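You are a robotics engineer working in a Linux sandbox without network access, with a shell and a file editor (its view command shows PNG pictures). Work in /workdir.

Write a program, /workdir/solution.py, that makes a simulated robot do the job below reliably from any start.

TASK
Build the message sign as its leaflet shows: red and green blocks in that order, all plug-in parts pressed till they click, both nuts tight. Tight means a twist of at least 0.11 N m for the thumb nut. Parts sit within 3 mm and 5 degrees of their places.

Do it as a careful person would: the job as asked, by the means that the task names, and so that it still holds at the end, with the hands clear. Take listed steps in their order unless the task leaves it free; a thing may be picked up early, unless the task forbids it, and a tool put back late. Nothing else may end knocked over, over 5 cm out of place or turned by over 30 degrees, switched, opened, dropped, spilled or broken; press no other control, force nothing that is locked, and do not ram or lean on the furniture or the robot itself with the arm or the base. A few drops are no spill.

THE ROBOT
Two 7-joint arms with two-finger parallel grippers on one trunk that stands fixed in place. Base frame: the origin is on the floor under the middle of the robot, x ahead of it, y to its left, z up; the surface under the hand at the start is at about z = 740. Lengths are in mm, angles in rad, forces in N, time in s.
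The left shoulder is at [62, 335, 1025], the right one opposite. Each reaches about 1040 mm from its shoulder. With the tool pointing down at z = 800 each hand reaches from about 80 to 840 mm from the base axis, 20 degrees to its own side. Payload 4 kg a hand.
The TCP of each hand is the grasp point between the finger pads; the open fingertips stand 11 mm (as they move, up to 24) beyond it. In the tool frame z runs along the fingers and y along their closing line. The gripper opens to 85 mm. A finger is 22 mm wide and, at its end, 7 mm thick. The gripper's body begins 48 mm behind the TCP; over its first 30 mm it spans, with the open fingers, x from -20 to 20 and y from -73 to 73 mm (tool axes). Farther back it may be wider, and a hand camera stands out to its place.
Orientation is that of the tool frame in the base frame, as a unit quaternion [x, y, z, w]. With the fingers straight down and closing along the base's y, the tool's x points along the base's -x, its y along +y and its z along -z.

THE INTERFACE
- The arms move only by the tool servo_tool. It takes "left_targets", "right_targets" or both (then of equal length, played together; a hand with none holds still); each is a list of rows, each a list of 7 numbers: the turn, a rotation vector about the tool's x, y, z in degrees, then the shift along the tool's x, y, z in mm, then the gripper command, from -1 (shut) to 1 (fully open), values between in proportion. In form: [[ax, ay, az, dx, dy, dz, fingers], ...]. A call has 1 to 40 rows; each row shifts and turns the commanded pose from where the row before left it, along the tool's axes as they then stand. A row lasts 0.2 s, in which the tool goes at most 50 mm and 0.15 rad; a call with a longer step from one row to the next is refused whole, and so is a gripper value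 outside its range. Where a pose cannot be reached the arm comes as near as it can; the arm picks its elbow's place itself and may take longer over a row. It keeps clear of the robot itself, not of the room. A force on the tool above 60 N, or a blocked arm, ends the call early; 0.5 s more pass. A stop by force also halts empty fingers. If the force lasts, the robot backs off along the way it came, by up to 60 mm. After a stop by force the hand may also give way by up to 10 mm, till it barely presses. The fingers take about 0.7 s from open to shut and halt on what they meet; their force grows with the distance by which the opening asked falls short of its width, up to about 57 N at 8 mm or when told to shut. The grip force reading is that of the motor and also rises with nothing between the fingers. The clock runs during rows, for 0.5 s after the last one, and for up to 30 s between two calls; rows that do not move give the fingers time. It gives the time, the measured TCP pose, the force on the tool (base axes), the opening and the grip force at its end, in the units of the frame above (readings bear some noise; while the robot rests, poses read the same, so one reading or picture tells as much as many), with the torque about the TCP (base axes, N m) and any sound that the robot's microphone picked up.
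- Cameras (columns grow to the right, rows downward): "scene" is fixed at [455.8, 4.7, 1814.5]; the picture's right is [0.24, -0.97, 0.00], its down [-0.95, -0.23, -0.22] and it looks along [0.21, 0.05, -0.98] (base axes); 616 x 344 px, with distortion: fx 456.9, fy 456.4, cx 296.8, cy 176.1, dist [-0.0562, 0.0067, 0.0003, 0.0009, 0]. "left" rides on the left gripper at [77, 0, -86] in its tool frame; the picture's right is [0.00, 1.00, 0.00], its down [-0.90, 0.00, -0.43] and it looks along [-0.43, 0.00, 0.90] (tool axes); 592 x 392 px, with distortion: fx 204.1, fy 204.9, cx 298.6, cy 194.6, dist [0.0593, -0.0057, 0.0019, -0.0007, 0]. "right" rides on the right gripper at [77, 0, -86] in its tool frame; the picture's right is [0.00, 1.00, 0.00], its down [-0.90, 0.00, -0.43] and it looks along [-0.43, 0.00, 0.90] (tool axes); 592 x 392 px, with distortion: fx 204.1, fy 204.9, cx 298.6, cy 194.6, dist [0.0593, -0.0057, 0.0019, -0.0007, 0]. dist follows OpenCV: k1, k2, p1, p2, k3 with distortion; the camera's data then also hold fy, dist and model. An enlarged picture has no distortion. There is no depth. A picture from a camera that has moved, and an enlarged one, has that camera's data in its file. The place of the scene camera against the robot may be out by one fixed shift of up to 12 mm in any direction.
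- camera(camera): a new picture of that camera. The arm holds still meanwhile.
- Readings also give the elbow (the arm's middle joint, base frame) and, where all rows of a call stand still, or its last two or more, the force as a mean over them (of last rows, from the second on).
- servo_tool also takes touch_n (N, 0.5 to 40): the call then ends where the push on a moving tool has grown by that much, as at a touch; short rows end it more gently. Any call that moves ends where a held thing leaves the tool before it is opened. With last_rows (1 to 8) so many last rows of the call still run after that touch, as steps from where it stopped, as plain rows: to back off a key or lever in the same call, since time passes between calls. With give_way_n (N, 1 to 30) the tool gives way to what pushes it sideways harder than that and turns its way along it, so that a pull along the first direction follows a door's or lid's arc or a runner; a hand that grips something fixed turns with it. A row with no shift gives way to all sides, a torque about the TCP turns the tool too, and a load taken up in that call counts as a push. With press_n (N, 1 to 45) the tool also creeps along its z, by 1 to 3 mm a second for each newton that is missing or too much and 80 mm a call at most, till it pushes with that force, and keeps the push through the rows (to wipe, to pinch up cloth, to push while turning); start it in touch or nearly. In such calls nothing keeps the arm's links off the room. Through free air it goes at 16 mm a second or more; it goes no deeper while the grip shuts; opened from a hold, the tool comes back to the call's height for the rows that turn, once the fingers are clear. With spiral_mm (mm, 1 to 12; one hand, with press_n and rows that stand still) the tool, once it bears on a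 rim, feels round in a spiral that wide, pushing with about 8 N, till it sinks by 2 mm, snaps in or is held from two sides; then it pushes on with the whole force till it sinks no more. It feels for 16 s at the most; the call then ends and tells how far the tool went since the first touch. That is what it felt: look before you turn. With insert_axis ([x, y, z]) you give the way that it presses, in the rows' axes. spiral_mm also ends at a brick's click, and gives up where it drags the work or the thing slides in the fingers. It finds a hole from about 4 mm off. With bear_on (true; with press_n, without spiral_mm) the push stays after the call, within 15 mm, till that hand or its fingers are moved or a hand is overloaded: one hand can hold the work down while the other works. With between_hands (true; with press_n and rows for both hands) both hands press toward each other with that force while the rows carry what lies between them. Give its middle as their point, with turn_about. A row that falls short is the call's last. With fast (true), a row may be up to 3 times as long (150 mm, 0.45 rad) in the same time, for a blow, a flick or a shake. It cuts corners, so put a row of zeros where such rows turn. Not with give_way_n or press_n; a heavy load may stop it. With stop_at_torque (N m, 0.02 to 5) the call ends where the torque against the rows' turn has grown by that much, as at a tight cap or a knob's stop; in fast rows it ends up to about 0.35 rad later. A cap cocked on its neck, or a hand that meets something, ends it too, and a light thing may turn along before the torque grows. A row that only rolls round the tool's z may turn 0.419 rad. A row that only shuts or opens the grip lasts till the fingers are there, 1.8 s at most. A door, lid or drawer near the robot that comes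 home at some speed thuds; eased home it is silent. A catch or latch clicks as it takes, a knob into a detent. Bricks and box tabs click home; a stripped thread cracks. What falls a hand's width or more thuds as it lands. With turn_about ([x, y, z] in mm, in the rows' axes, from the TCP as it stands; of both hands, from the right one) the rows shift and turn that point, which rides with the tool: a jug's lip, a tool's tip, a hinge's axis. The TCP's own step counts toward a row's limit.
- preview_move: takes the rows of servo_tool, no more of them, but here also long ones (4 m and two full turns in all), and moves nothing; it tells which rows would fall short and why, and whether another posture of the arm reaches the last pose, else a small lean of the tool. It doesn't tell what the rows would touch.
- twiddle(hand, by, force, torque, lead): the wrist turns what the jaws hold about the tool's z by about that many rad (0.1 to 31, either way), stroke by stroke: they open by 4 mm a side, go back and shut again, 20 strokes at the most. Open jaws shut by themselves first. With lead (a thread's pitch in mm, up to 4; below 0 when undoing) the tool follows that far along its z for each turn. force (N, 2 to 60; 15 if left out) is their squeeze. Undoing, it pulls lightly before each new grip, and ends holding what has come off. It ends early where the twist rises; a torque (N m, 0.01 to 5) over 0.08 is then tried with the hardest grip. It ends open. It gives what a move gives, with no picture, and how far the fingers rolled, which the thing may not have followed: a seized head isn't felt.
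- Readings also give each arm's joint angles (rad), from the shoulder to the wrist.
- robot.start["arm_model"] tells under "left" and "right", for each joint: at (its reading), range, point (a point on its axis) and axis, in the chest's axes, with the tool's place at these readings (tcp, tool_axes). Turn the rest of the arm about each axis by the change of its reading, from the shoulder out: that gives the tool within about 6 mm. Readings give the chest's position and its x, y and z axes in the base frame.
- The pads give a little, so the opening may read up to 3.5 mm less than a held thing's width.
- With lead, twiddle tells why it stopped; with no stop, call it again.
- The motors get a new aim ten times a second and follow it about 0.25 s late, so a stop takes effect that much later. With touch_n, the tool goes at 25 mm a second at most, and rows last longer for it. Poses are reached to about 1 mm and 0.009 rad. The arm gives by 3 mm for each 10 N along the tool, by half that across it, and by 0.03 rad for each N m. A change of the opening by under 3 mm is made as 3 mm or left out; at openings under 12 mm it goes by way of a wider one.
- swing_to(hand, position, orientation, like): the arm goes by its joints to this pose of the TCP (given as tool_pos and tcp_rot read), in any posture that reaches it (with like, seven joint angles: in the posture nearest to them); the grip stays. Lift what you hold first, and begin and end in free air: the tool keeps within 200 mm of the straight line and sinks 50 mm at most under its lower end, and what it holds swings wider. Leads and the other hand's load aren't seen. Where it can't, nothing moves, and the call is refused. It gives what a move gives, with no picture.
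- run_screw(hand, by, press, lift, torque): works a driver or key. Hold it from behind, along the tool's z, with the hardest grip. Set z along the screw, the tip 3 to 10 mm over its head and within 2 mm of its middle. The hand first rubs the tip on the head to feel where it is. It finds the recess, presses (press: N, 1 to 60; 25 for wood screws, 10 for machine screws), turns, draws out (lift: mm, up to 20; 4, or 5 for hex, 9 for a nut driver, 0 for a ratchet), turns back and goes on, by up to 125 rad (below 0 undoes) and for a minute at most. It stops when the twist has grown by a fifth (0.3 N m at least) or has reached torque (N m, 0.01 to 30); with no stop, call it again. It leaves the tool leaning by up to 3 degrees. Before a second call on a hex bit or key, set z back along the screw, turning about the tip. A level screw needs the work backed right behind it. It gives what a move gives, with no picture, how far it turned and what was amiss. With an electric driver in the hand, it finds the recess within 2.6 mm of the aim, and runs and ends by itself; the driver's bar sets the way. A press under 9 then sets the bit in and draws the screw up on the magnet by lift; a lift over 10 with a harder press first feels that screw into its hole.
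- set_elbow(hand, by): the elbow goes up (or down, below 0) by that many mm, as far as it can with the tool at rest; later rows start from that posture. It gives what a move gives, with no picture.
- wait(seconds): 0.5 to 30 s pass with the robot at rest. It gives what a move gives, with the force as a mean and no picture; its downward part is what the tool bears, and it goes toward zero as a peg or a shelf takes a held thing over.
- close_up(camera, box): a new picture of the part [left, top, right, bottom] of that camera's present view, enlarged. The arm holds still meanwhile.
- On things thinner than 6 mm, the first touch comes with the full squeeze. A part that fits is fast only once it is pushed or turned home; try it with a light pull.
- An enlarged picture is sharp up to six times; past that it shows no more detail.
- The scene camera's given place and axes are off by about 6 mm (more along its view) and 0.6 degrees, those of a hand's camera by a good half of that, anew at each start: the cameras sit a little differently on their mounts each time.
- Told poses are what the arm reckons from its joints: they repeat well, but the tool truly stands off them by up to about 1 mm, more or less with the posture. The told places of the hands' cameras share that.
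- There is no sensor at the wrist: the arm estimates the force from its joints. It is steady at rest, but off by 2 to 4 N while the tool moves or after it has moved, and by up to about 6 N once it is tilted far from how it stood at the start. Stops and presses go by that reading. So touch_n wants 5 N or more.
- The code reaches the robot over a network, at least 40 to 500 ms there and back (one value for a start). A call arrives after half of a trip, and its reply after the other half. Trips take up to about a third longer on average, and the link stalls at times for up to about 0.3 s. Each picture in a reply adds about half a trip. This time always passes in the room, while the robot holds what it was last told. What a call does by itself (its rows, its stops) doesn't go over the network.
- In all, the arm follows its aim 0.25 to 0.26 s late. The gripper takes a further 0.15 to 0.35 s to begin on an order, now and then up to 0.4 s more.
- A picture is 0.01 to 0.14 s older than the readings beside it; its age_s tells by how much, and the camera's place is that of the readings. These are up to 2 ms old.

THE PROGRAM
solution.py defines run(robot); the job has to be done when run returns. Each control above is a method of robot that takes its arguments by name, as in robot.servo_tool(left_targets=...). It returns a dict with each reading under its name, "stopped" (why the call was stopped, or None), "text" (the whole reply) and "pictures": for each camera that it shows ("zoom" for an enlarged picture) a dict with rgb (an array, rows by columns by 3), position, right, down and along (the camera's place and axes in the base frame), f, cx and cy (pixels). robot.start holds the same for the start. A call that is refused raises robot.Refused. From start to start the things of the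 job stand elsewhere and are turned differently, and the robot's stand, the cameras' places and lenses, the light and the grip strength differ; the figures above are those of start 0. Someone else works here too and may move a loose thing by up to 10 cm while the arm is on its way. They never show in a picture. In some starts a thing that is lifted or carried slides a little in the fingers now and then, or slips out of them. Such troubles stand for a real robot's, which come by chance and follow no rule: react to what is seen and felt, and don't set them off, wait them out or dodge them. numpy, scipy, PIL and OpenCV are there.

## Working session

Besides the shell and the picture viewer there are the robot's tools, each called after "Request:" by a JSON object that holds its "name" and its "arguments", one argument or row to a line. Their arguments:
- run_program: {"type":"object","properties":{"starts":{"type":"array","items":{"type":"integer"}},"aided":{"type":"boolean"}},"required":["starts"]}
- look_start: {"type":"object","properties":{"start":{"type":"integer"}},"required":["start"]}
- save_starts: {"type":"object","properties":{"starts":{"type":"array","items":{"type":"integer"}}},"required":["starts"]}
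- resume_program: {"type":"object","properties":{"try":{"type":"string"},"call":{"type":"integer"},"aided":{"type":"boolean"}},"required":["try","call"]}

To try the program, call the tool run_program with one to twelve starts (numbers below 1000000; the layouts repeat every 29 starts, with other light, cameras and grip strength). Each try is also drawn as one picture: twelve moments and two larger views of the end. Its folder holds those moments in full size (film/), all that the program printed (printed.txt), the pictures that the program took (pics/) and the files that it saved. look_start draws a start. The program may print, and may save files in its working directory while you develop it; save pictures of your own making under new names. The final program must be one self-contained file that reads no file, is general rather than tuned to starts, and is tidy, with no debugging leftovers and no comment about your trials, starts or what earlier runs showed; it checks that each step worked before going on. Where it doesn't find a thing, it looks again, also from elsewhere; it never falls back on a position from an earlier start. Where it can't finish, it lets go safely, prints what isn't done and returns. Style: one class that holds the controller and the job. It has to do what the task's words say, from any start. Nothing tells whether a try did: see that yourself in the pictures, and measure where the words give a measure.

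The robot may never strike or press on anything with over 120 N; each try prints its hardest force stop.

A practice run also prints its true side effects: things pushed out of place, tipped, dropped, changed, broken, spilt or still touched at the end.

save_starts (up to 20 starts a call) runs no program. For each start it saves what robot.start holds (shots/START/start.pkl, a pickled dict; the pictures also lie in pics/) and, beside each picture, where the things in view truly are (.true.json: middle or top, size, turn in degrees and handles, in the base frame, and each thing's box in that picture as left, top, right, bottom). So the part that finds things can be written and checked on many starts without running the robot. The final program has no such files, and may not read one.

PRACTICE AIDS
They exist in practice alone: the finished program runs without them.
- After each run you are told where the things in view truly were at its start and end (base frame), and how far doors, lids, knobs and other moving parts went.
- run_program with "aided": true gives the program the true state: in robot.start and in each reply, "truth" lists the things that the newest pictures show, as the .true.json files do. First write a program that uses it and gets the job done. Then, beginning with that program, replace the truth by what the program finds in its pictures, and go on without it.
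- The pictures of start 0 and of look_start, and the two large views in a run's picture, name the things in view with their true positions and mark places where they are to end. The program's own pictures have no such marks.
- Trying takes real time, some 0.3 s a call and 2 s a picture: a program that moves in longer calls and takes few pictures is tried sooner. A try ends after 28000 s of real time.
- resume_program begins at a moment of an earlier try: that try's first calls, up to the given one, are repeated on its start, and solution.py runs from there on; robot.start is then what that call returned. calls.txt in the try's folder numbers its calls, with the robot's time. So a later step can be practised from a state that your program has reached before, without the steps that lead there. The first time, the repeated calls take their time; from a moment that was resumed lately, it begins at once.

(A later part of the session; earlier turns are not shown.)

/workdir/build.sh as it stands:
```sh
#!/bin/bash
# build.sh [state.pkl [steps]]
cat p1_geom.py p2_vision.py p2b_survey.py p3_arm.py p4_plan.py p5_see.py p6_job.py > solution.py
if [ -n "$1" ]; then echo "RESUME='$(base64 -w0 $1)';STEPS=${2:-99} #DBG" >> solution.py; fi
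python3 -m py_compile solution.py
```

```bash
cd /workdir && cat p5_see.py
```

```text
    def scan(self):
        """Views of the whole table from above; each scan is taken from a little elsewhere."""
        x, y = ((625, 0), (570, -60), (610, 50))[self.surveys % 3]
        self.surveys += 1
        views = []
        for hand, yaw, places in (("right", 90, (-450, -280, -110, 20)), ("left", -90, (380, 210, 40))):
            for place in places:
                self.travel(hand, tool_pose((x, place + y, 1000), yaw, leaning(0, 8)))
                views.append(dict(self.shoot(hand, box=(0.12, 0, 0.88, 0.77)), hand=hand))
        return views

    def take_stock(self, views, wanted):
        """Lists the wanted parts that the views show, and notes what else stands on the table."""
        views = [dict(view, pose=view["told"] @ self.fix[view["hand"]]) for view in views]
        maps = table_maps(views)
        things = [thing for thing in self.things if thing.kind == "rest" and (thing in self.pulled or "board" not in wanted)]
        taken = footprint("plate", self.sign, 4) if self.built else np.zeros(GRID.shape[:2], bool)
        if self.fallen in self.things and self.fallen.kind in SMALL:
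            things.append(self.fallen)
            taken |= footprint(self.fallen.kind, self.fallen.pose, 8)
        for kind in ("surround", "plate", "board", "bezel", "window"):
            pose = find_long(kind, views, taken) if kind in wanted else None
            if pose is not None:
                things.append(Thing(kind, pose))
                self.homes.setdefault(kind, pose)
                taken |= footprint(kind, pose, 4)
                if PARTS[kind]["lies"] and not self.nearest("rest", pose, things):
                    things.append(Thing("rest", shifted(pose, -14 * UP)))
        for kind in SMALL:
            likeness = maps[kind] * ~taken
            for place in self.doubtful:
                likeness[np.linalg.norm(GRID[..., :2] - place, axis=2) < 25] *= 0.5
            count = (wanted.count(kind) or kind == "holder") - sum(thing.kind == kind for thing in things)
            for place, _ in zip(peaks(likeness), range(count)):
                things.append(Thing(kind, level(*place, TABLE)))
                if PARTS[kind]["period"]:
                    above = min(views, key=lambda view: np.linalg.norm(view["pose"][:2, 3] - place))
                    things[-1].pose = search(OUTLINES[kind], [above], things[-1].pose, (14, 14), range(0, 180, 6), 1.0)[0]
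                taken |= np.linalg.norm(GRID[..., :2] - place, axis=2) < SMALL[kind][0] + 4
        known = morph(taken, cv2.MORPH_DILATE, 11)
        for thing in things:
            known |= footprint(thing.kind, thing.pose, 14)
        self.things, self.unknown = things, unknown_things(maps, known)
        self.plate = next((thing for thing in things if thing.kind == "plate"), self.plate)
        print('stock',[(t.kind,*t.pose[:2,3].round().astype(int).tolist(),round(yaw_of(t.pose))) for t in things]) #DBG
        return maps

    @staticmethod
    def nearest(kind, pose, things):
        near = [thing for thing in things if thing.kind == kind and distance(thing.pose, pose) < 60]
        return min(near, key=lambda thing: distance(thing.pose, pose), default=None)

    def read_leaflet(self, maps):
        """The order of the blocks, read from the leaflet that stands behind the parts."""
        back = self.unknown[self.unknown[:, 2] > TABLE + 15]
        paper = back[at_cells(maps["paper"], back) > 0.5]
        middle = np.median(paper[:, 1]) if len(paper) else 0.0
        foot = back[np.abs(back[:, 1] - middle) < 120, 0].min(initial=1000)
        for aside, span in ((-50, 340), (60, 300), (-140, 280), (0, 420)):
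            hand = "left" if middle + aside > 0 else "right"
            point = np.array((foot + 40, middle + aside, TABLE + 45))
            self.travel(hand, self.viewpoint(hand, point, span, 180, 8, leaning(0, 55)))
            view = self.shoot(hand, box=(0.18, 0, 0.82, 0.62))
            order = read_strip(view, view["f"] / span)
            if order:
                return order
        raise Trouble("the leaflet could not be read")

    def is_free(self, hand, pose, cloud):
        surveyed = GRID[0, 0, 1] + 75 < pose[1, 3] < GRID[0, -1, 1] - 75
        return surveyed and self.reaches(hand, pose) and clearance(cloud, pose, hand_boxes(85)) > 15

    def calibration_poses(self, hand, block):
        """Poses that show a block from all sides, leaning more where they are out of reach."""
        top, cloud, poses = block.pose[:3, 3] + 14 * UP, self.cloud(), []
        ahead = self.outward(hand, top)
        for roll, span, tilt, lean in CALIBRATION:
            options = [self.viewpoint(hand, top, span, 180 + ahead + roll, tilt, leaning(ahead, lean + more))
                       for more in (0, 8, 16, 24)]
            poses += [pose for pose in options if self.is_free(hand, pose, cloud)][:1]
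        return poses

    def calibration_cost(self, hand, block):
        """Low for a block that can be seen from many sides and lies at a middling reach."""
        slack = self.slack(hand, block.pose @ grasp_of(block.kind))
        return abs(slack - 170) / 500 - len(self.calibration_poses(hand, block))

    def calibrate(self, hand, block):
        """Finds how the camera sits on its hand from views of one block from all sides."""
        part, views, marks, guess = PARTS[block.kind], [], [], block.pose
        dots = around((0, 0, 14), 17)
        for pose in self.calibration_poses(hand, block):
            self.travel(hand, pose)
            view = self.shoot(hand, around(guess[:3, 3] + 14 * UP, 38))
            rough, _ = search(part, [view], guess, (18, 18), np.arange(0, 90, 3), 0.5)
            rough = level(*rough[:3, 3], yaw_of(guess) + wrap(yaw_of(rough) - yaw_of(guess), 90))
            pose, agree, _ = fit(part, [view], rough, (3, 3, 3, 2, 2, 3), spans=(1.0, 0.6, 0.4))
            if agree > 0.7:
                guess = guess if views else level(*pose[:2, 3], TABLE, yaw_of(pose))
                views.append(view)
                marks.append(project(view, apply(pose, dots)))
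        if len(views) < 6:
            print('calib few',len(views)) #DBG
            return False

        def misses(x):
            fix, place = frame(x[:3], turn(x[3:6])), level(x[6], x[7], TABLE, x[8])
            return np.concatenate([(project(dict(view, pose=view["told"] @ fix), apply(place, dots)) - mark).ravel()
                                   * distance(view["told"], place) / view["f"]
                                   for view, mark in zip(views, marks)] + [x[:3] / 30, x[3:6] / 4])

        best = least_squares(misses, [0] * 6 + [*guess[:2, 3], yaw_of(guess)], loss="soft_l1", f_scale=0.3)
        print('calib',hand,len(views),best.x.round(2),np.abs(best.fun).max().round(2),best.fun.std().round(2)) #DBG
        if np.percentile(np.abs(best.fun), 90) > 0.8:
            return False
        self.fix[hand] = frame(best.x[:3], turn(best.x[3:6]))
        return True

    def viewpoints(self, kind, pose, span, best_slant):
        """Free poses from which a part shows well, each from another side. A block is seen across a corner."""
        top, cloud, options = pose[:3, 3] + PARTS[kind]["size"][2] * UP, self.cloud(), []
        block = kind in BLOCKS
        for hand in HANDS:
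            ahead = self.outward(hand, top)
            for lean, roll, tilt in product((0, 15, 30, 45), range(-120, 121, 15), (15, 34) if block else (15,)):
                tool = self.viewpoint(hand, top, span, 180 + ahead + roll, tilt, leaning(ahead, lean))
                eye = (tool @ self.mount[hand])[:3, 3] - top
                side = np.degrees(np.arctan2(eye[1], eye[0]))
                slant = np.degrees(np.arccos(eye[2] / np.linalg.norm(eye)))
                cost = abs(slant - best_slant) + lean / 8 + abs(roll) / 30 + distance(tool, self.aim[hand]) / 60
                if block:
                    cost += abs(wrap(side - yaw_of(pose) - 45, 90))
                if is_long(kind):
                    cost += abs(wrap(180 + ahead + roll - yaw_of(pose) - 90, 180)) / 2
                options.append((cost, side, hand, tool))
        used = []
        for _, side, hand, tool in sorted(options, key=lambda option: option[0]):
            if len(used) < 3 and all(abs(wrap(side - other)) > 50 for other in used) and self.is_free(hand, tool, cloud):
                used.append(side)
                yield hand, tool

    def inspect(self, thing):
        """Looks closely at a part where it was last seen, and corrects its pose."""
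        kind = thing.kind
        for hand, tool in self.viewpoints(kind, thing.pose, 270 if is_long(kind) else 185, 36 if kind in BLOCKS else 12):
            self.travel(hand, tool, 85)
            view = self.shoot(hand, apply(thing.pose, corners(kind, 32)))
            pose, shows = locate(kind, view, thing.pose, 24, 6 if is_long(kind) else PARTS[kind]["period"] / 2)
            if shows > PARTS[kind].get("shows", SHOWS):
                thing.pose = pose
                if kind == "board" and locate(kind, view, pose @ spin(180), 3, 0)[1] > shows + 0.03:
                    thing.pose = pose @ spin(180)
                if kind not in BLOCKS:
                    return
                labelled = by_label(view, pose)
                if labelled is not None:
                    thing.pose = labelled
                    return
        self.doubtful.append(thing.pose[:2, 3])
        self.fallen = thing
        raise Trouble(f"the {NAMES[kind]} is not where it was seen")

    def find_fallen(self, kind, spot):
        """Looks from three sides for a part that has fallen near a spot. Returns it as it lies, or None."""
        spot, views = level(*spot[:2, 3], TABLE, yaw_of(spot)), []
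        for hand, tool in self.viewpoints(kind, spot, 320 if is_long(kind) else 270, 22):
            self.travel(hand, tool, 85)
            views.append(self.shoot(hand, apply(spot, corners(kind, STRAY))))
        others = [thing.pose for thing in self.things if thing.kind == kind]
        others += [self.seat(kind, x) for built, x in self.built if built == kind]

        def allowed(places):
            gaps = [np.linalg.norm(places[..., :2] - other[:2, 3], axis=2) for other in others]
            return np.min(gaps, 0, initial=np.inf) > 0.7 * PARTS[kind]["size"][0]

        if len(views) < 2:
            return None
        found = [(kind, *locate_askew(kind, views, spot, STRAY, allowed))]
        if kind == "buzzer":
            found += [("toppled", *locate("toppled", view, spot, STRAY, 180)) for view in views]
        kind, pose, shows = max(found, key=lambda match: match[2])
        print('  FALLEN',kind,round(shows,2),pose[:3,3].round(1),round(yaw_of(pose),1),(pose[2,:2]*57.3).round(1),'spot',spot[:2,3].round()) #DBG
        if lies_level(kind, pose, 0):
            pose = level(*pose[:2, 3], TABLE, yaw_of(pose))
        return Thing(kind, pose) if shows > (0.75 if kind in BLOCKS else 0.67 if is_long(kind) else 0.55) else None

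    def sign_model(self):
        """The edges that the sign shows as it now stands."""
        kinds = [kind for kind, _ in self.built]
        top = next((kind for kind in ("bezel", "surround", "board") if kind in kinds), "plate")
        part = PARTS[top]
        edges = edges_in((1, 0, -1), outline(0, 0, 24, 344, 58, 24)) if top == "surround" else part["edges"]
        edges = edges + part["seat"] * np.eye(9)[2]
        for kind, x in self.built:
            if top == "board" and not is_long(kind):
                own = PARTS[kind]["edges"][::7] + (x, 0, PARTS[kind]["seat"], *[0] * 6)
                edges = np.vstack([edges[np.abs(edges[:, 0] - x) > PARTS[kind]["size"][0] / 2], own])
        return dict(part, edges=edges, size=(*part["size"][:2], part["seat"] + part["size"][2]))

    def refit_sign(self, view):
        """Corrects the sign's pose from a view, and tells whether it was there."""
        boxes = [body(kind, shifted(self.seat(kind, x), -UP)) for kind, x in self.built if not is_long(kind)]
        guess, views = level(*self.sign[:2, 3], TABLE, yaw_of(self.sign)), [dict(view, boxes=view["boxes"] + boxes)]
        near = fit(self.sign_model(), views, guess, (2, 2, 0.3, 0.1, 0.1, 0.3))
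        far = fit(self.sign_model(), views, guess, (5, 5, 0.3, 0.1, 0.1, 1), spans=(5, 2.5, 1, 0.5))
        sign, agree, left = far if far[1] > near[1] + 0.1 else near
        print('  sign',round(agree,2),sign[:3,3].round(2),round(yaw_of(sign),2),left[:3].round(2)) #DBG
        if agree > 0.5:
            self.sign = sign
        return agree > 0.5

    def find_sign(self, hand):
        """Looks for the sign all round the place where it was."""
        kind = next((kind for kind in ("bezel", "surround") if (kind, 0) in self.built), "plate")
        outer = dict(PARTS[kind], edges=PARTS[kind]["edges"][:len(outline(0, 0, 0, 344, 58))])
        last = level(*self.sign[:2, 3], TABLE, yaw_of(self.sign))
        for aside in (0, 60, -60):
            spot = self.viewpoint(hand, last[:3, 3] + (0, aside, 0), 330, 180, 0, leaning(0, 15))
            self.travel(hand, self.raised(hand, spot, 0))
            view = self.shoot(hand, apply(last, corners("plate", 130)))
            pose, shows = locate(kind, view, shifted(last, UP * PARTS[kind]["seat"]), 115, 20, outer)
            self.sign = level(*pose[:2, 3], TABLE, yaw_of(pose))
            if shows > 0.3 and self.refit_sign(view):
                return
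        self.sign = last
        raise Trouble("the sign is not where it was")

    def note_hold(self, hand):
        """Measures how a part sits in the fingers while it still lies on the table, where its height is known."""
        kind, guess = self.held[hand].kind, self.measured(hand) @ self.hold[hand]
        view = self.shoot(hand, apply(guess, corners(kind, 12)))
        guess = view["tool"] @ self.hold[hand]
        pose, agree, _ = fit(PARTS[kind], [view], guess, (1.5, 0.5, 0.1, 0.2, 0.2, 0.5 if PARTS[kind]["period"] else 0.01))
        ch=np.linalg.inv(guess) @ pose; print('  taken',round(agree,2),ch[:3,3].round(2),turn_of(ch[:3,:3]).round(2)) #DBG
        if agree > 0.4:
            self.hold[hand] = np.linalg.inv(view["tool"]) @ pose
        self.taken = self.hold[hand]

    def note_slide(self, hand, also=np.empty((0, 3))):
        """Measures how far the part has slid in the fingers. Returns the view, which also takes in some points, or
        None if the part is no longer held straight."""
        kind = self.held[hand].kind
        part, pose = PARTS[kind], self.measured(hand) @ self.hold[hand]
        view = self.shoot(hand, np.vstack([apply(pose, corners(kind, 12)), also]))
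        doubt = (1, 0.5, 1, 0.5, 1, 0.4) if is_long(kind) else (0.2, 0.3, 2, 0.5, 0.7, 0.5 if part["period"] else 0.01)
        guess = view["tool"] @ self.taken
        fits = [(slid, *fit(part, [view], shifted(guess, -slid * UP), doubt)) for slid in (0, 3, 6, 9)]
        _, pose, agree, _ = max(fits, key=lambda found: found[2] - found[0] / 100)
        ch=np.linalg.inv(guess) @ pose; print('  held',round(agree,2),ch[:3,3].round(2),turn_of(ch[:3,:3]).round(2),[round(f[2],2) for f in fits]) #DBG
        if agree < (0.75 if kind in BLOCKS else 0.4):
            return None
        self.hold[hand] = np.linalg.inv(view["tool"]) @ pose
        return dict(view, boxes=view["boxes"] + [body(kind, pose)])

    def sight(self, hand, x):
        """Measures in one picture how the part is held and where the sign stands. Tells whether that was there."""
        kind = self.held[hand].kind
        view = self.note_slide(hand, apply(self.sign, corners("plate", 8) if is_long(kind) else around((x, 0, 18), 60)))
        if not view:
            raise Trouble(f"the {NAMES[kind]} has shifted in the fingers")
        found = self.refit_sign(view)
        if found and kind == "nut":
            self.sign = shifted(self.sign, stud_offset(view, self.seat(kind, x)[:3, 3]))
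        return found

    def check(self, hand, kind, x, turned):
        """Makes sure in a picture that a part sits in its place. A long part lies level at the height of its seat
        only with both studs through it, and so it also shows where the sign now stands."""
        yaw = 180 if is_long(kind) else yaw_and_lean(self.aim[hand])[0]
        for attempt, (span, tilt) in enumerate(((170, 25), (200, 10), (150, 32))):
            if attempt and not is_long(kind):
                self.find_sign(hand)
            seat = self.seat(kind, x)
            spot = self.viewpoint(hand, seat[:3, 3], span + 80 * is_long(kind), yaw, tilt, leaning(0, 15 * is_long(kind)))
            self.travel(hand, self.raised(hand, spot, 0), 85)
            view = self.shoot(hand, apply(seat, corners(kind, 30)))
            if attempt and is_long(kind):
                seat = locate(kind, view, seat, 14, 5)[0]
            pose, agree, _ = fit(PARTS[kind], [view], seat, (2, 2, 2, 1, 1, 2), spans=(3, 2, 1, 0.5))
            miss = np.linalg.inv(seat) @ pose
            if is_long(kind):
                along = PARTS[kind]["edges"][:, 0]
                agree = min(agreement(PARTS[kind], [view], pose, end * along > 125) for end in (-1, 1))
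            print('  CHECK',kind,round(agree,2),miss[:3,3].round(2),turn_of(miss[:3,:3]).round(2)) #DBG
            if agree > 0.5 and np.linalg.norm(miss[:3, 3]) < 3:
                if is_long(kind):
                    self.sign = level(*pose[:2, 3], TABLE, yaw_of(pose))
                return
        if is_long(kind):
            self.fallen = Thing(kind, self.seat(kind, x, turned - self.grasp.yaw))
        raise Trouble(f"the {NAMES[kind]} does not show in its place")
```

```bash
cd /workdir && cat p3_arm.py
```

```text
TOPS = {kind: tops(kind) for kind in PARTS}
SWEEP = {"plate": [((0, 0, 20), (172, 29, 20))], "rest": [((0, 0, 10), (110, 36, 10)), ((0, 0, 17), (172, 29, 3))]}
OUTLINES = {"card": PARTS["card"], "holder": PARTS["holder"], **{kind: dict(PARTS[kind], edges=edges_in(mix, outline(0, 0, 14, 37, 37, steps=(1, 1))))
                                      for kind, mix in (("red", (1, -1, 0)), ("green", (-1, 1, -1)))}}
NAMES = {"plate": "back plate", "board": "driver board", "red": "red block", "green": "green block", "buzzer": "buzzer",
         "card": "controller card", "surround": "surround", "window": "window", "bezel": "bezel", "nut": "thumb nut",
         "holder": "buzzer holder", "toppled": "toppled buzzer"}
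SHOWS = 0.45
STRAY = 115  # mm that a part may come to lie from where its fall was noticed
PITCH, TWIST = 0.8, 0.18
GIVE = 0.17  # mm that the arm yields across the tool for each newton
PRESSES = ((12, 22, 33, 45), (12, 22, 33, 45, 45, None), (12, 22, 33, 45, 45, None, None, None))
RETRIES = ((0, 0), (-0.7, 0), (0.7, 0), (0, 0), (0, 0.7), (0, -0.7), (-1.4, 0), (1.4, 0))  # mm beside a seat
Grasp = namedtuple("Grasp", "merit hand yaw tool width opening")


class Trouble(Exception):
    """A step did not work."""


class Thing:
    def __init__(self, kind, pose):
        self.kind, self.pose = kind, pose


class Job:
    def __init__(self, robot):
        self.robot = robot
        self.now = robot.start
        self.aim = {hand: self.measured(hand) for hand in HANDS}
        self.fingers = {hand: 1.0 for hand in HANDS}
        self.heard, self.touched = "", set()
        self.things, self.steps, self.built, self.held, self.hold = [], [], [], {}, {}
        self.plate = self.sign = self.unknown = self.taken = self.grasp = self.borrowed = self.pulled_for = None
        self.doubtful, self.pulled, self.homes, self.fallen, self.surveys, self.gap = [], {}, {}, None, 0, 0.0
        self.lens, self.mount, self.mounts, self.fix, self.shoulder, self.roll_sign = {}, {}, {}, {}, {}, {}
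        for hand in HANDS:
            picture = robot.start["pictures"][hand]
            self.lens[hand] = {key: picture.get(key) for key in ("f", "fy", "cx", "cy", "dist")}
            self.lens[hand]["size"] = picture["rgb"].shape[1::-1]
            self.note_mount(hand, told_pose(picture))
            self.fix[hand] = np.eye(4)
            arm = robot.start["arm_model"][hand]
            shoulder, elbow, wrist = np.array(arm["point"])[[1, 3, 5]]
            self.shoulder[hand] = shoulder + robot.start["chest position"]
            self.roll_sign[hand] = np.sign(np.dot(arm["axis"][6], arm["tcp"] - wrist))
            self.arm_length = np.linalg.norm(elbow - shoulder) + np.linalg.norm(wrist - elbow)
            self.hand_length = np.linalg.norm(arm["tcp"] - wrist)

    def measured(self, hand):
        return frame(self.now[hand + "_tool_pos"], Rotation.from_quat(self.now[hand + "_tcp_rot"]).as_matrix())

    def note_mount(self, hand, told):
        """The tool's readings are noisy, so the camera's place on it is the median over all its pictures."""
        mount = np.linalg.inv(self.measured(hand)) @ told
        self.mounts.setdefault(hand, []).append([mount[:3, 3], turn_of(mount[:3, :3])])
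        position, rotation = np.median(self.mounts[hand], 0)
        self.mount[hand] = frame(position, turn(rotation))

    def to_wrist(self, hand, pose):
        return pose[:3, 3] - self.hand_length * pose[:3, 2] - self.shoulder[hand]

    def bearing(self, hand, pose):
        x, y, _ = self.to_wrist(hand, pose)
        return np.degrees(np.arctan2(y, x))

    def winding(self, hand, pose):
        return wrap(180 + self.bearing(hand, pose) - yaw_and_lean(pose)[0])

    def slack(self, hand, pose):
        return self.arm_length - np.linalg.norm(self.to_wrist(hand, pose))

    def reaches(self, hand, pose, margin=12.0):
        return self.slack(hand, pose) >= margin and abs(self.winding(hand, pose)) <= 155

    def rows_to(self, hand, start, goal, step, roll=None):
        (yaw0, lean0), (yaw1, lean1) = yaw_and_lean(start), yaw_and_lean(goal)
        swing = wrap(yaw1 - yaw0)
        if roll is not None:
            swing += 360 * np.round((roll - swing) / 360)
        shift = goal[:3, 3] - start[:3, 3]
        count = int(max(np.linalg.norm(shift) / step, (abs(swing) + np.linalg.norm(lean1 - lean0)) / 8.0)) + 1
        rows, last = [], start
        for share in np.arange(1, count + 1) / count:
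            pose = tool_pose(start[:3, 3] + share * shift, yaw0 + share * swing, lean0 + share * (lean1 - lean0))
            change = np.linalg.inv(last) @ pose
            spin, slide = np.round(turn_of(change[:3, :3]), 1), np.round(change[:3, 3], 1)
            rows.append([*spin.tolist(), *slide.tolist(), self.fingers[hand]])
            last = last @ frame(slide, turn(spin))
        return rows, last

    def move(self, hand, *goals, step=45.0, rest=0, in_touch=False, **options):
        """Takes the tool through the goals, with the wrist rolling the way that it has room for. In touch with
        something, the arm gives and may end off its aim."""
        rows, last, still = [], self.aim[hand], [[0, 0, 0, 0, 0, 0, self.fingers[hand]]]
        wound = np.degrees(self.now[hand + "_joint angles"][6]) * self.roll_sign[hand]
        for goal in goals:
            roll = None
            if abs(wrap(yaw_and_lean(goal)[0] - yaw_and_lean(last)[0])) > 12 or distance(goal, last) > 150:
                roll = wound - self.winding(hand, goal) + self.bearing(hand, goal) - self.bearing(hand, last)
                wound = self.winding(hand, goal)
            more, last = self.rows_to(hand, last, goal, step, roll)
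            rows += (still if rows else []) + more
        rows += still * rest
        start, self.heard = self.aim[hand], ""
        for first in range(0, len(rows), 40):
            self.now = self.robot.servo_tool(**{hand + "_targets": rows[first:first + 40]}, **options)
            self.heard += self.now["text"]
            if self.now["stopped"]:
                break
        if not (options or in_touch or self.now["stopped"]) and distance(last, self.measured(hand)) > 2.5:
            self.now = self.robot.servo_tool(**{hand + "_targets": still * 5})
            self.heard += self.now["text"]
        actual, stopped = self.measured(hand), self.now["stopped"] or ""
        arrived = not stopped and (in_touch or distance(last, actual) < 4 and angle(last, actual) < 1.5)
        if in_touch or not arrived or "press_n" in options:
            self.touched.update(HANDS)
        if not arrived and not options: print('SHORT', hand, stopped, (actual-last)[:3,3], angle(last, actual), round(self.slack(hand,last)), self.now[hand+'_joint angles'], self.now[hand+'_elbow'], self.now[hand+'_ft_force'], notes(self.heard)) #DBG
        if "row's line" in stopped or "press_n" in options and "now the measured one" not in self.heard:
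            way = last[:3, 3] - start[:3, 3] if stopped else last[:3, 2]
            self.aim[hand] = shifted(last, way * (way @ (actual - last)[:3, 3]) / (way @ way))
        else:
            self.aim[hand] = last if arrived else actual
        if "left the tool" in stopped and hand in self.held:
            self.lose(hand)
        return arrived

    def lose(self, hand):
        """Notes where a part has slipped out of a hand."""
        kind = self.held.pop(hand).kind
        self.fallen = Thing(kind, self.measured(hand) @ self.hold[hand] @ spin(-self.grasp.yaw))
        raise Trouble(f"the {NAMES[kind]} slipped")

    def raised(self, hand, pose, height):
        """The pose lifted to a height and, where the arm is too short for that, drawn in toward the shoulder."""
        pose = shifted(pose, UP * max(0.0, height - pose[2, 3]))
        x, y, z = self.to_wrist(hand, pose)
        room = np.sqrt((self.arm_length - 6) ** 2 - z ** 2)
        return shifted(pose, np.array([x, y, 0]) * min(0.0, room / np.hypot(x, y) - 1))

    def swing(self, hand, goal, like):
        """Goes to a pose by the joints. That also renews the arm's own aim, which creeps after every touch."""
        try:
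            self.now = self.robot.swing_to(hand=hand, position=goal[:3, 3].tolist(), like=list(like),
                                           orientation=Rotation.from_matrix(goal[:3, :3]).as_quat().tolist())
        except self.robot.Refused as why:
            print('refused',why) #DBG
            return
        self.aim[hand] = self.measured(hand) if self.now["stopped"] else goal

    def travel(self, hand, goal, opening=None):
        """Goes to a pose over the top of everything on the table, once the other hand is out of the way."""
        self.park(HANDS[hand == "left"])
        self.rise(hand, CRUISE)
        if opening:
            self.fingers[hand] = opening / 42.5 - 1
        above = self.raised(hand, goal, CRUISE)
        self.move(hand, above)
        if hand in self.touched:
            self.swing(hand, above, self.now[hand + "_joint angles"])
            self.touched.remove(hand)
        if distance(self.aim[hand], goal) > 1:
            self.move(hand, goal)

    def rise(self, hand, height):
        if self.aim[hand][2, 3] < height - 5:
            self.move(hand, self.raised(hand, self.aim[hand], height))

    def park(self, hand):
        side = 1 if hand == "left" else -1
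        spot = tool_pose((430, side * 520, 1000), -side * 90)
        if distance(self.aim[hand], spot) > 10:
            self.rise(hand, CRUISE + 40)
            self.move(hand, spot)
            self.swing(hand, spot, (-0.45, 0.3, 0, 1.6, 0, 1.2, -1.1))

    def settle(self, hand, goal, shift=0.6, tilt=0.35):
        """Moves exactly to a pose. The joints stick on very short ways, so a miss is mended by a new approach."""
        self.move(hand, goal, step=20)
        for side in (1, -1, 1):
            actual = self.measured(hand)
            if np.linalg.norm(actual[:2, 3] - goal[:2, 3]) < shift and angle(actual, goal) < tilt:
                break
            print('   settle',(actual[:3,3]-goal[:3,3]).round(2),turn_of(actual[:3,:3]@goal[:3,:3].T).round(2)) #DBG
            self.move(hand, shifted(goal @ frame((0, 0, 0), turn((side, side, 2 * side))), (-6, 6 * side, 14)))
            self.move(hand, goal, step=20)

    def grip(self, hand, opening):
        self.fingers[hand] = float(np.clip(opening / 42.5 - 1, -1, 1))
        self.now = self.robot.servo_tool(**{hand + "_targets": [[0, 0, 0, 0, 0, 0, self.fingers[hand]]]})
        return self.now[hand + "_finger_gap"]

    def shoot(self, hand, points=None, box=None):
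        """A picture from a hand's camera, enlarged to these points, with its true place and the hand's outline."""
        size = np.array([0, 0, *self.lens[hand]["size"]])
        box = size if box is None else np.tile(size[2:], 2) * box
        if points is not None:
            eye = self.measured(hand) @ self.mount[hand] @ self.fix[hand]
            pixels = project(dict(self.lens[hand], pose=eye), points)
            box = np.clip([*pixels.min(0), *pixels.max(0)], [0, 0, 40, 40], [*(size[2:] - 40), *size[2:]])
        picture = self.robot.close_up(camera=hand, box=[int(round(side)) for side in box])["pictures"]["zoom"]
        told = told_pose(picture)
        self.note_mount(hand, told)
        tool = told @ np.linalg.inv(self.mount[hand])
        boxes = [(tool @ frame(middle), np.add(half, 1.0))
                 for middle, half in hand_boxes(np.clip(self.now[hand + "_finger_gap"], 0, 85))[:-1]]
        return dict(picture, told=told, pose=told @ self.fix[hand], tool=tool, boxes=boxes)

    def viewpoint(self, hand, point, span, yaw, tilt, lean=(0, 0)):
        """The tool's pose that has a point this far from the camera and this far off the tool's axis."""
        pose = tool_pose((0, 0, 0), yaw, lean)
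        sight = pose[:3, :3] @ turn((0, -tilt, 0)) @ UP
        return shifted(pose, np.asarray(point, float) - span * sight - (pose @ self.mount[hand])[:3, 3])

    def outward(self, hand, point):
        x, y = np.asarray(point)[:2] - self.shoulder[hand][:2]
        return np.degrees(np.arctan2(y, x))
```

Request:
{"name": "resume_program", "arguments": {
  "try": "057_start130",
  "call": 340
}}

```text
start 130: the program ran to its end; ended at 839 s after 151 calls; force stops 0; side effects: none; picture: runs/068_start130/film.png
truly, at the start (base frame, mm): sign back plate middle [644.0, 21.0, 764.0], turned -97.0 degrees; driver board middle [532.0, 202.0, 758.0], turned -93.0 degrees; sign surround middle [535.0, -175.0, 752.0], turned -92.0 degrees; sign window middle [796.0, 247.0, 755.0], turned -89.0 degrees; sign bezel middle [782.0, -139.0, 756.0], turned -96.0 degrees; green dot matrix block middle [690.0, 347.0, 747.0], turned -60.0 degrees; red dot matrix block middle [617.0, 252.0, 747.0], turned 18.0 degrees; red dot matrix block middle [611.0, -327.0, 747.0], turned 162.0 degrees; green dot matrix block middle [631.0, -198.0, 747.0], turned -53.0 degrees; red dot matrix block middle [607.0, 357.0, 747.0], turned 55.0 degrees; red dot matrix block middle [699.0, 254.0, 747.0], turned -105.0 degrees; controller card middle [473.0, -266.0, 747.0], turned -10.0 degrees; buzzer middle [470.0, -214.0, 748.0], turned -76.0 degrees; thumb nut middle [624.0, -386.0, 747.0], turned -179.0 degrees; thumb nut middle [524.0, -412.0, 747.0], turned 86.0 degrees; parts rest middle [532.0, 202.0, 747.0], turned -93.0 degrees
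truly, at the end (base frame, mm): sign back plate middle [644.0, 20.0, 764.0], turned -97.0 degrees; driver board middle [644.0, 21.0, 756.0], turned -97.0 degrees; sign surround middle [533.0, -184.0, 752.0], turned -93.0 degrees; sign window middle [644.0, 20.0, 771.0], turned -97.0 degrees; sign bezel middle [782.0, -139.0, 756.0], turned -96.0 degrees; green dot matrix block middle [656.0, 117.0, 762.0], turned -97.0 degrees; red dot matrix block middle [651.0, 78.0, 762.0], turned -97.0 degrees; red dot matrix block middle [637.0, -37.0, 762.0], turned -97.0 degrees; green dot matrix block middle [642.0, 1.0, 762.0], turned 83.0 degrees; red dot matrix block middle [632.0, -76.0, 762.0], turned -97.0 degrees; red dot matrix block middle [646.0, 40.0, 762.0], turned 83.0 degrees; controller card middle [628.0, -110.0, 762.0], turned 83.0 degrees; buzzer middle [661.0, 152.0, 762.0], turned -112.0 degrees; thumb nut middle [624.0, -386.0, 747.0], turned -179.0 degrees; thumb nut middle [524.0, -412.0, 747.0], turned 86.0 degrees; power lead middle [619.0, -525.0, 743.0]
Trouble: the window does not show in its place.
The sign is built.
```

```bash
cd /workdir && cat runs/068_start130/log.txt | cut -c1-220; echo ------; grep -n "== step\|Trouble\|FALLEN" runs/057_start130/log.txt | cut -c1-200; ls runs/057_start130/*.pkl
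```

```text
== step window 0 t 545 call 0
  locate window 0.74 0.94 [796.9 247.8 753.8] 91.18
  locate rest 0.85 0.95 [797.  247.3 740. ] 91.19
drag left True [0.3 0.1 0.3]
    None 9.9 [1.4, 0.0, 0.3]
  locate window 0.74 0.94 [772.8 247.4 753.7] 91.11
  locate window 0.75 0.96 [772.4 247.1 753.9] 91.08
pick window left 8.3 0 [ 0.1  0.  -0.7] None
  taken 0.99 [-0.34 -0.17 -0.  ] [-0.01  0.03 -0.13]
  held 0.95 [ 0.05 -0.   -0.14] [-0.02  0.1   0.03] [0.95, 0.94, 0.76, 0.44]
  sign 0.58 [643.72  17.81 740.  ] 82.81 [0.5  0.71 0.3 ]
lower window left [ 1.16 -0.29 16.11] True False ends [16.6 15.9] [-0.25 -0.09  0.16] [-1.2, -0.2, 1.1]
lower window left [0.06 2.31 5.21] False False ends [5.3 5.2] [-0.2   0.11  0.15] [-0.7, 4.1, 2.3]
  CHECK window 0.8 [ 2.34  0.25 -2.77] [-0.08 -0.76 -0.08]
  locate window 0.61 0.68 [643.9  22.8 771.9] 82.88
  CHECK window 0.75 [-1.3  -0.13 -2.73] [ 0.09  0.13 -0.09]
  locate window 0.49 0.52 [644.5  23.5 771.9] 82.81
  CHECK window 0.66 [-1.19  0.57 -2.79] [-0.1   0.41  0.22]
Trouble: the window does not show in its place.
   rough [0.45 0.35 0.35 0.3  0.3  0.32 0.3  0.28 0.43 0.79 0.79 0.79 0.79 0.43 0.34]
   rough [0.33 0.48 0.4  0.42 0.33 0.41 0.49 0.42 0.28 0.79 0.79 0.79 0.65 0.28 0.27]
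   rough [0.34 0.45 0.48 0.34 0.43 0.42 0.44 0.58 0.45 0.79 0.79 0.79 0.79 0.79 0.44]
  FALLEN window 0.79 [643.4  20.6 768.9] 82.9 [ 0.7 -0.1] spot [644.  18.]
pick window left 7.9 0 [ 0.1 -0.4 -0.4] None
  taken 0.99 [-0.   -0.19  0.  ] [-0.   -0.02 -0.02]
  held 0.98 [ 0.   -0.12  0.25] [-0.01 -0.28 -0.03] [0.98, 0.75, 0.0, 0.0]
  put window -0.1 0.0
stock [('rest', 532, 204, 87), ('rest', 782, -138, 84), ('rest', 773, 246, 91), ('window', 772, 246, 92), ('holder', 689, -269, 0)]
== step window 0 t 711 call 89
  locate window 0.74 0.94 [773.  247.  753.9] 91.13
  locate window 0.76 0.96 [772.3 246.9 753.9] 91.06
pick window left 8.3 0 [-0.1  0.2 -0.5] None
  taken 0.99 [-0.55 -0.14 -0.  ] [-0.01  0.03 -0.11]
  held 0.94 [ 0.03  0.   -0.14] [-0.01  0.1   0.02] [0.94, 0.93, 0.77, 0.45]
  sign 0.55 [643.72  17.29 740.  ] 82.81 [0.54 0.59 0.3 ]
lower window left [ 0.72  0.07 15.99] True False ends [16.5 15.8] [ 0.05 -0.12  0.15] [-0.5, 0.0, 0.6]
lower window left [ 0.52 -1.63 16.09] False False ends [16.8 15.8] [ 0.06 -0.03  0.01] [-5.4, 1.7, 17.3]
lower window left [ 3.32 -2.33 15.89] False False ends [16.9 15.5] [-0.05 -0.18  0.2 ] [0.4, -1.1, 15.8]
lower window left [ 2.82 -2.23 15.89] False False ends [16.6 15.6] [-0.06 -0.03  0.08] [-2.1, 0.3, 16.4]
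  held 0.95 [ 0.05  0.02 -0.11] [0.   0.   0.01] [0.95, 0.94, 0.77, 0.44]
  sign 0.53 [643.79  16.84 740.  ] 82.81 [0.53 0.63 0.3 ]
lower window left [ 0.43  0.09 16.25] True False ends [16.7 16.1] [ 0.   -0.13  0.06] [-0.7, 0.0, -0.2]
lower window left [ 0.03 -1.01 16.05] False False ends [16.4 15.9] [-0.04  0.11  0.  ] [-5.6, 2.0, 17.3]
lower window left [ 3.63 -2.51 16.05] False False ends [16.7 15.8] [-0.26  0.1   0.43] [-0.2, -0.4, 15.0]
lower window left [ 3.13 -2.21 15.95] False False ends [16.9 15.6] [-0.29  0.01  0.04] [0.9, -0.8, 15.0]
  held 0.9 [ 0.02  0.02 -0.07] [ 0.   -0.08  0.  ] [0.9, 0.88, 0.64, 0.43]
  sign 0.52 [643.86  16.86 740.  ] 82.8 [0.56 0.69 0.3 ]
   settle [ 0.28 -0.76  0.09] [ 0.04 -0.17 -0.21]
lower window left [ 0.78 -0.26 16.09] True False ends [16.5 15.9] [-0.04 -0.18  0.02] [-0.8, 0.2, 0.9]
lower window left [0.28 2.04 5.89] False False ends [5.1 6.2] [-0.15  0.04  0.12] [-1.2, 4.8, 1.9]
  CHECK window 0.8 [ 2.95  0.4  -2.78] [-0.08 -0.86 -0.15]
  locate window 0.58 0.67 [644.1  22.6 771.9] 82.84
  CHECK window 0.71 [-1.18 -0.07 -2.64] [ 0.01  0.18 -0.08]
The sign is built.
------
7:== step plate 0 t 135 call 62
9:== step board 0 t 157 call 64
19:== step green 96 t 190 call 86
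31:== step red 58 t 221 call 111
43:== step red 19 t 254 call 138
56:== step green -19 t 295 call 166
69:== step red -58 t 344 call 196
82:== step red -96 t 391 call 227
94:== step buzzer 132 t 431 call 257
105:== step card -132 t 464 call 282
121:== step surround 0 t 510 call 314
130:== step window 0 t 543 call 340
140:Trouble: the window slipped.
144:  FALLEN window 0.83 [723.3 215.9 748.8] 89.3 [  0.6 -16.3] spot [675. 145.]
145:Trouble: the window cannot be taken where it lies.
149:  FALLEN window 0.89 [722.8 215.5 749.2] 89.4 [  0.8 -15.8] spot [723. 216.]
150:Trouble: the window cannot be taken where it lies.
154:  FALLEN window 0.85 [722.8 215.5 749.2] 89.5 [  1. -16.] spot [723. 216.]
155:Trouble: the window cannot be taken where it lies.
157:== step window 0 t 740 call 408
161:Trouble: the window is not where it was seen.
165:  FALLEN window 0.81 [723.1 215.8 748.9] 89.3 [  0.6 -15.8] spot [722. 216.]
166:Trouble: the window cannot be taken where it lies.
170:  FALLEN window 0.87 [722.9 215.7 748.9] 89.3 [  0.6 -15. ] spot [723. 216.]
171:Trouble: the window cannot be taken where it lies.
175:  FALLEN window 0.83 [722.7 215.7 749.4] 89.4 [  0.7 -16.4] spot [723. 216.]
176:Trouble: the window cannot be taken where it lies.
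178:== step window 0 t 910 call 454
182:Trouble: the window is not where it was seen.
186:  FALLEN window 0.82 [722.9 215.9 749.1] 89.3 [  0.6 -15.9] spot [722. 216.]
187:Trouble: the window cannot be taken where it lies.
191:  FALLEN window 0.83 [722.6 215.8 749.3] 89.4 [  0.6 -16.1] spot [723. 216.]
192:Trouble: the window cannot be taken where it lies.
196:  FALLEN window 0.83 [723.2 215.7 749. ] 89.3 [  0.6 -15.8] spot [723. 216.]
197:Trouble: the window cannot be taken where it lies.
199:== step window 0 t 1072 call 500
203:Trouble: the window is not where it was seen.
207:  FALLEN window 0.88 [722.9 215.3 749.2] 89.5 [  1.  -15.2] spot [722. 216.]
208:Trouble: the window cannot be taken where it lies.
212:  FALLEN window 0.75 [723.1 216.1 749. ] 89.3 [  0.5 -15.9] spot [723. 215.]
213:Trouble: the window cannot be taken where it lies.
217:  FALLEN window 0.85 [723.  215.8 748.9] 89.3 [  0.7 -16. ] spot [723. 216.]
218:Trouble: the window cannot be taken where it lies.
220:== step window 0 t 1242 call 546
224:Trouble: the window is not where it was seen.
228:  FALLEN window 0.8 [723.1 215.2 749.3] 89.4 [  1.  -15.6] spot [722. 216.]
229:Trouble: the window cannot be taken where it lies.
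233:  FALLEN window 0.79 [722.8 215.3 748.8] 89.5 [  1.2 -14.2] spot [723. 215.]
234:Trouble: the window cannot be taken where it lies.
238:  FALLEN window 0.82 [722.6 215.4 749.3] 89.4 [  0.8 -15.2] spot [723. 215.]
239:Trouble: the window cannot be taken where it lies.
241:== step window 0 t 1407 call 592
245:Trouble: the window is not where it was seen.
runs/057_start130/state_111.pkl
runs/057_start130/state_138.pkl
runs/057_start130/state_166.pkl
runs/057_start130/state_196.pkl
runs/057_start130/state_227.pkl
runs/057_start130/state_257.pkl
runs/057_start130/state_282.pkl
runs/057_start130/state_314.pkl
runs/057_start130/state_340.pkl
runs/057_start130/state_408.pkl
runs/057_start130/state_454.pkl
runs/057_start130/state_500.pkl
runs/057_start130/state_546.pkl
runs/057_start130/state_592.pkl
runs/057_start130/state_62.pkl
runs/057_start130/state_64.pkl
runs/057_start130/state_86.pkl
```

View /workdir/runs/068_start130/film.png

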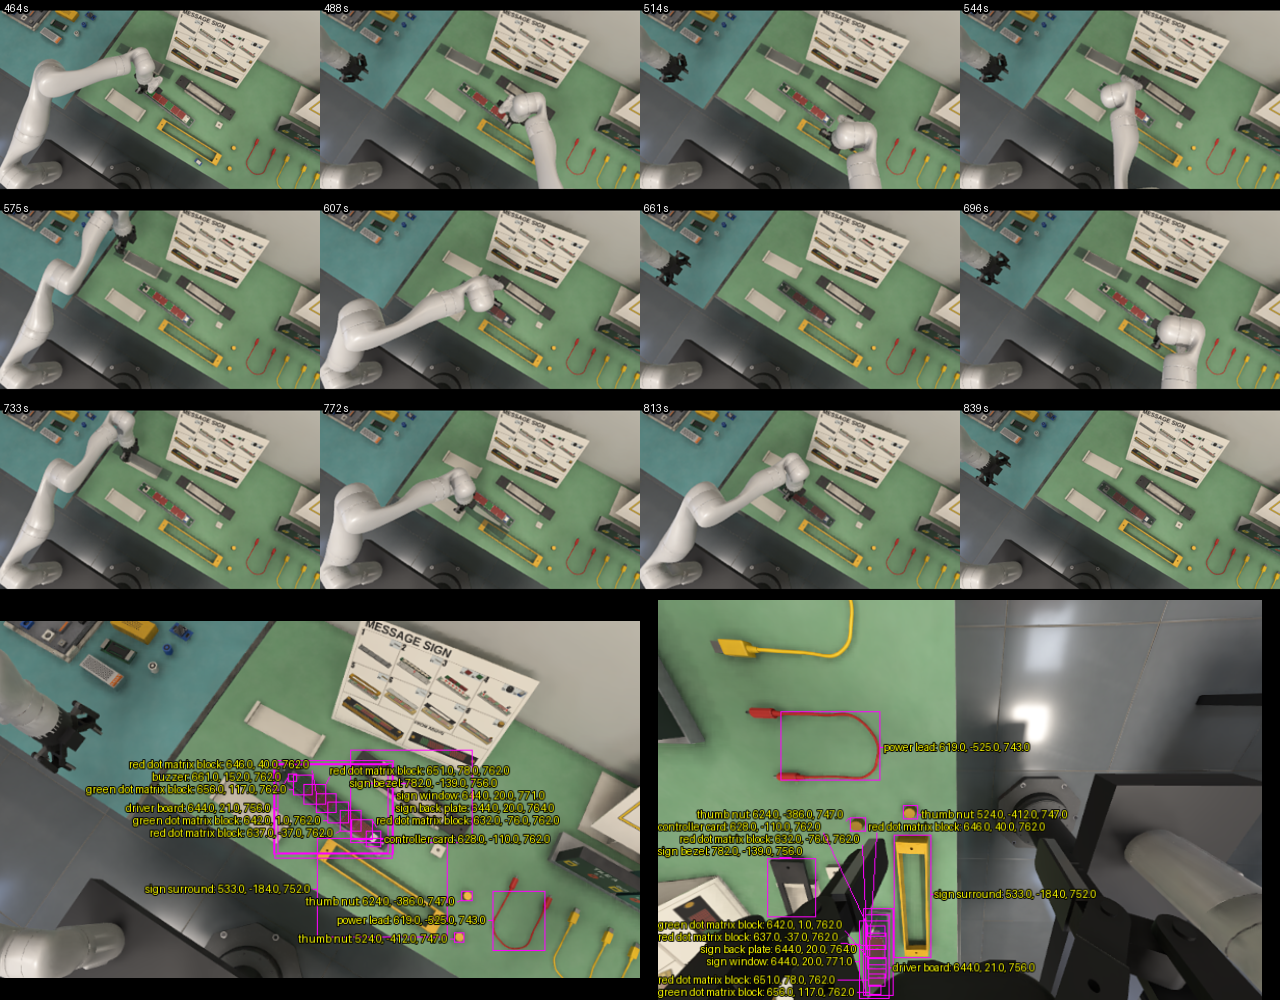

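```bash
cd /workdir && ./build.sh && tail -3 solution.py | cut -c1-100
```

```text
    import pickle,base64; d,things,plate,left=pickle.loads(base64.b64decode(RESUME)); j=Job.__new__(
    j.things=[Thing(k,p) for k,p,_ in things]; j.pulled={t:q[2] for t,q in zip(j.things,things) if q
    j.mounts=d.get('mounts') or {h:[[m[:3,3],turn_of(m[:3,:3])]]*99 for h,m in j.mount.items()}; j.s
```

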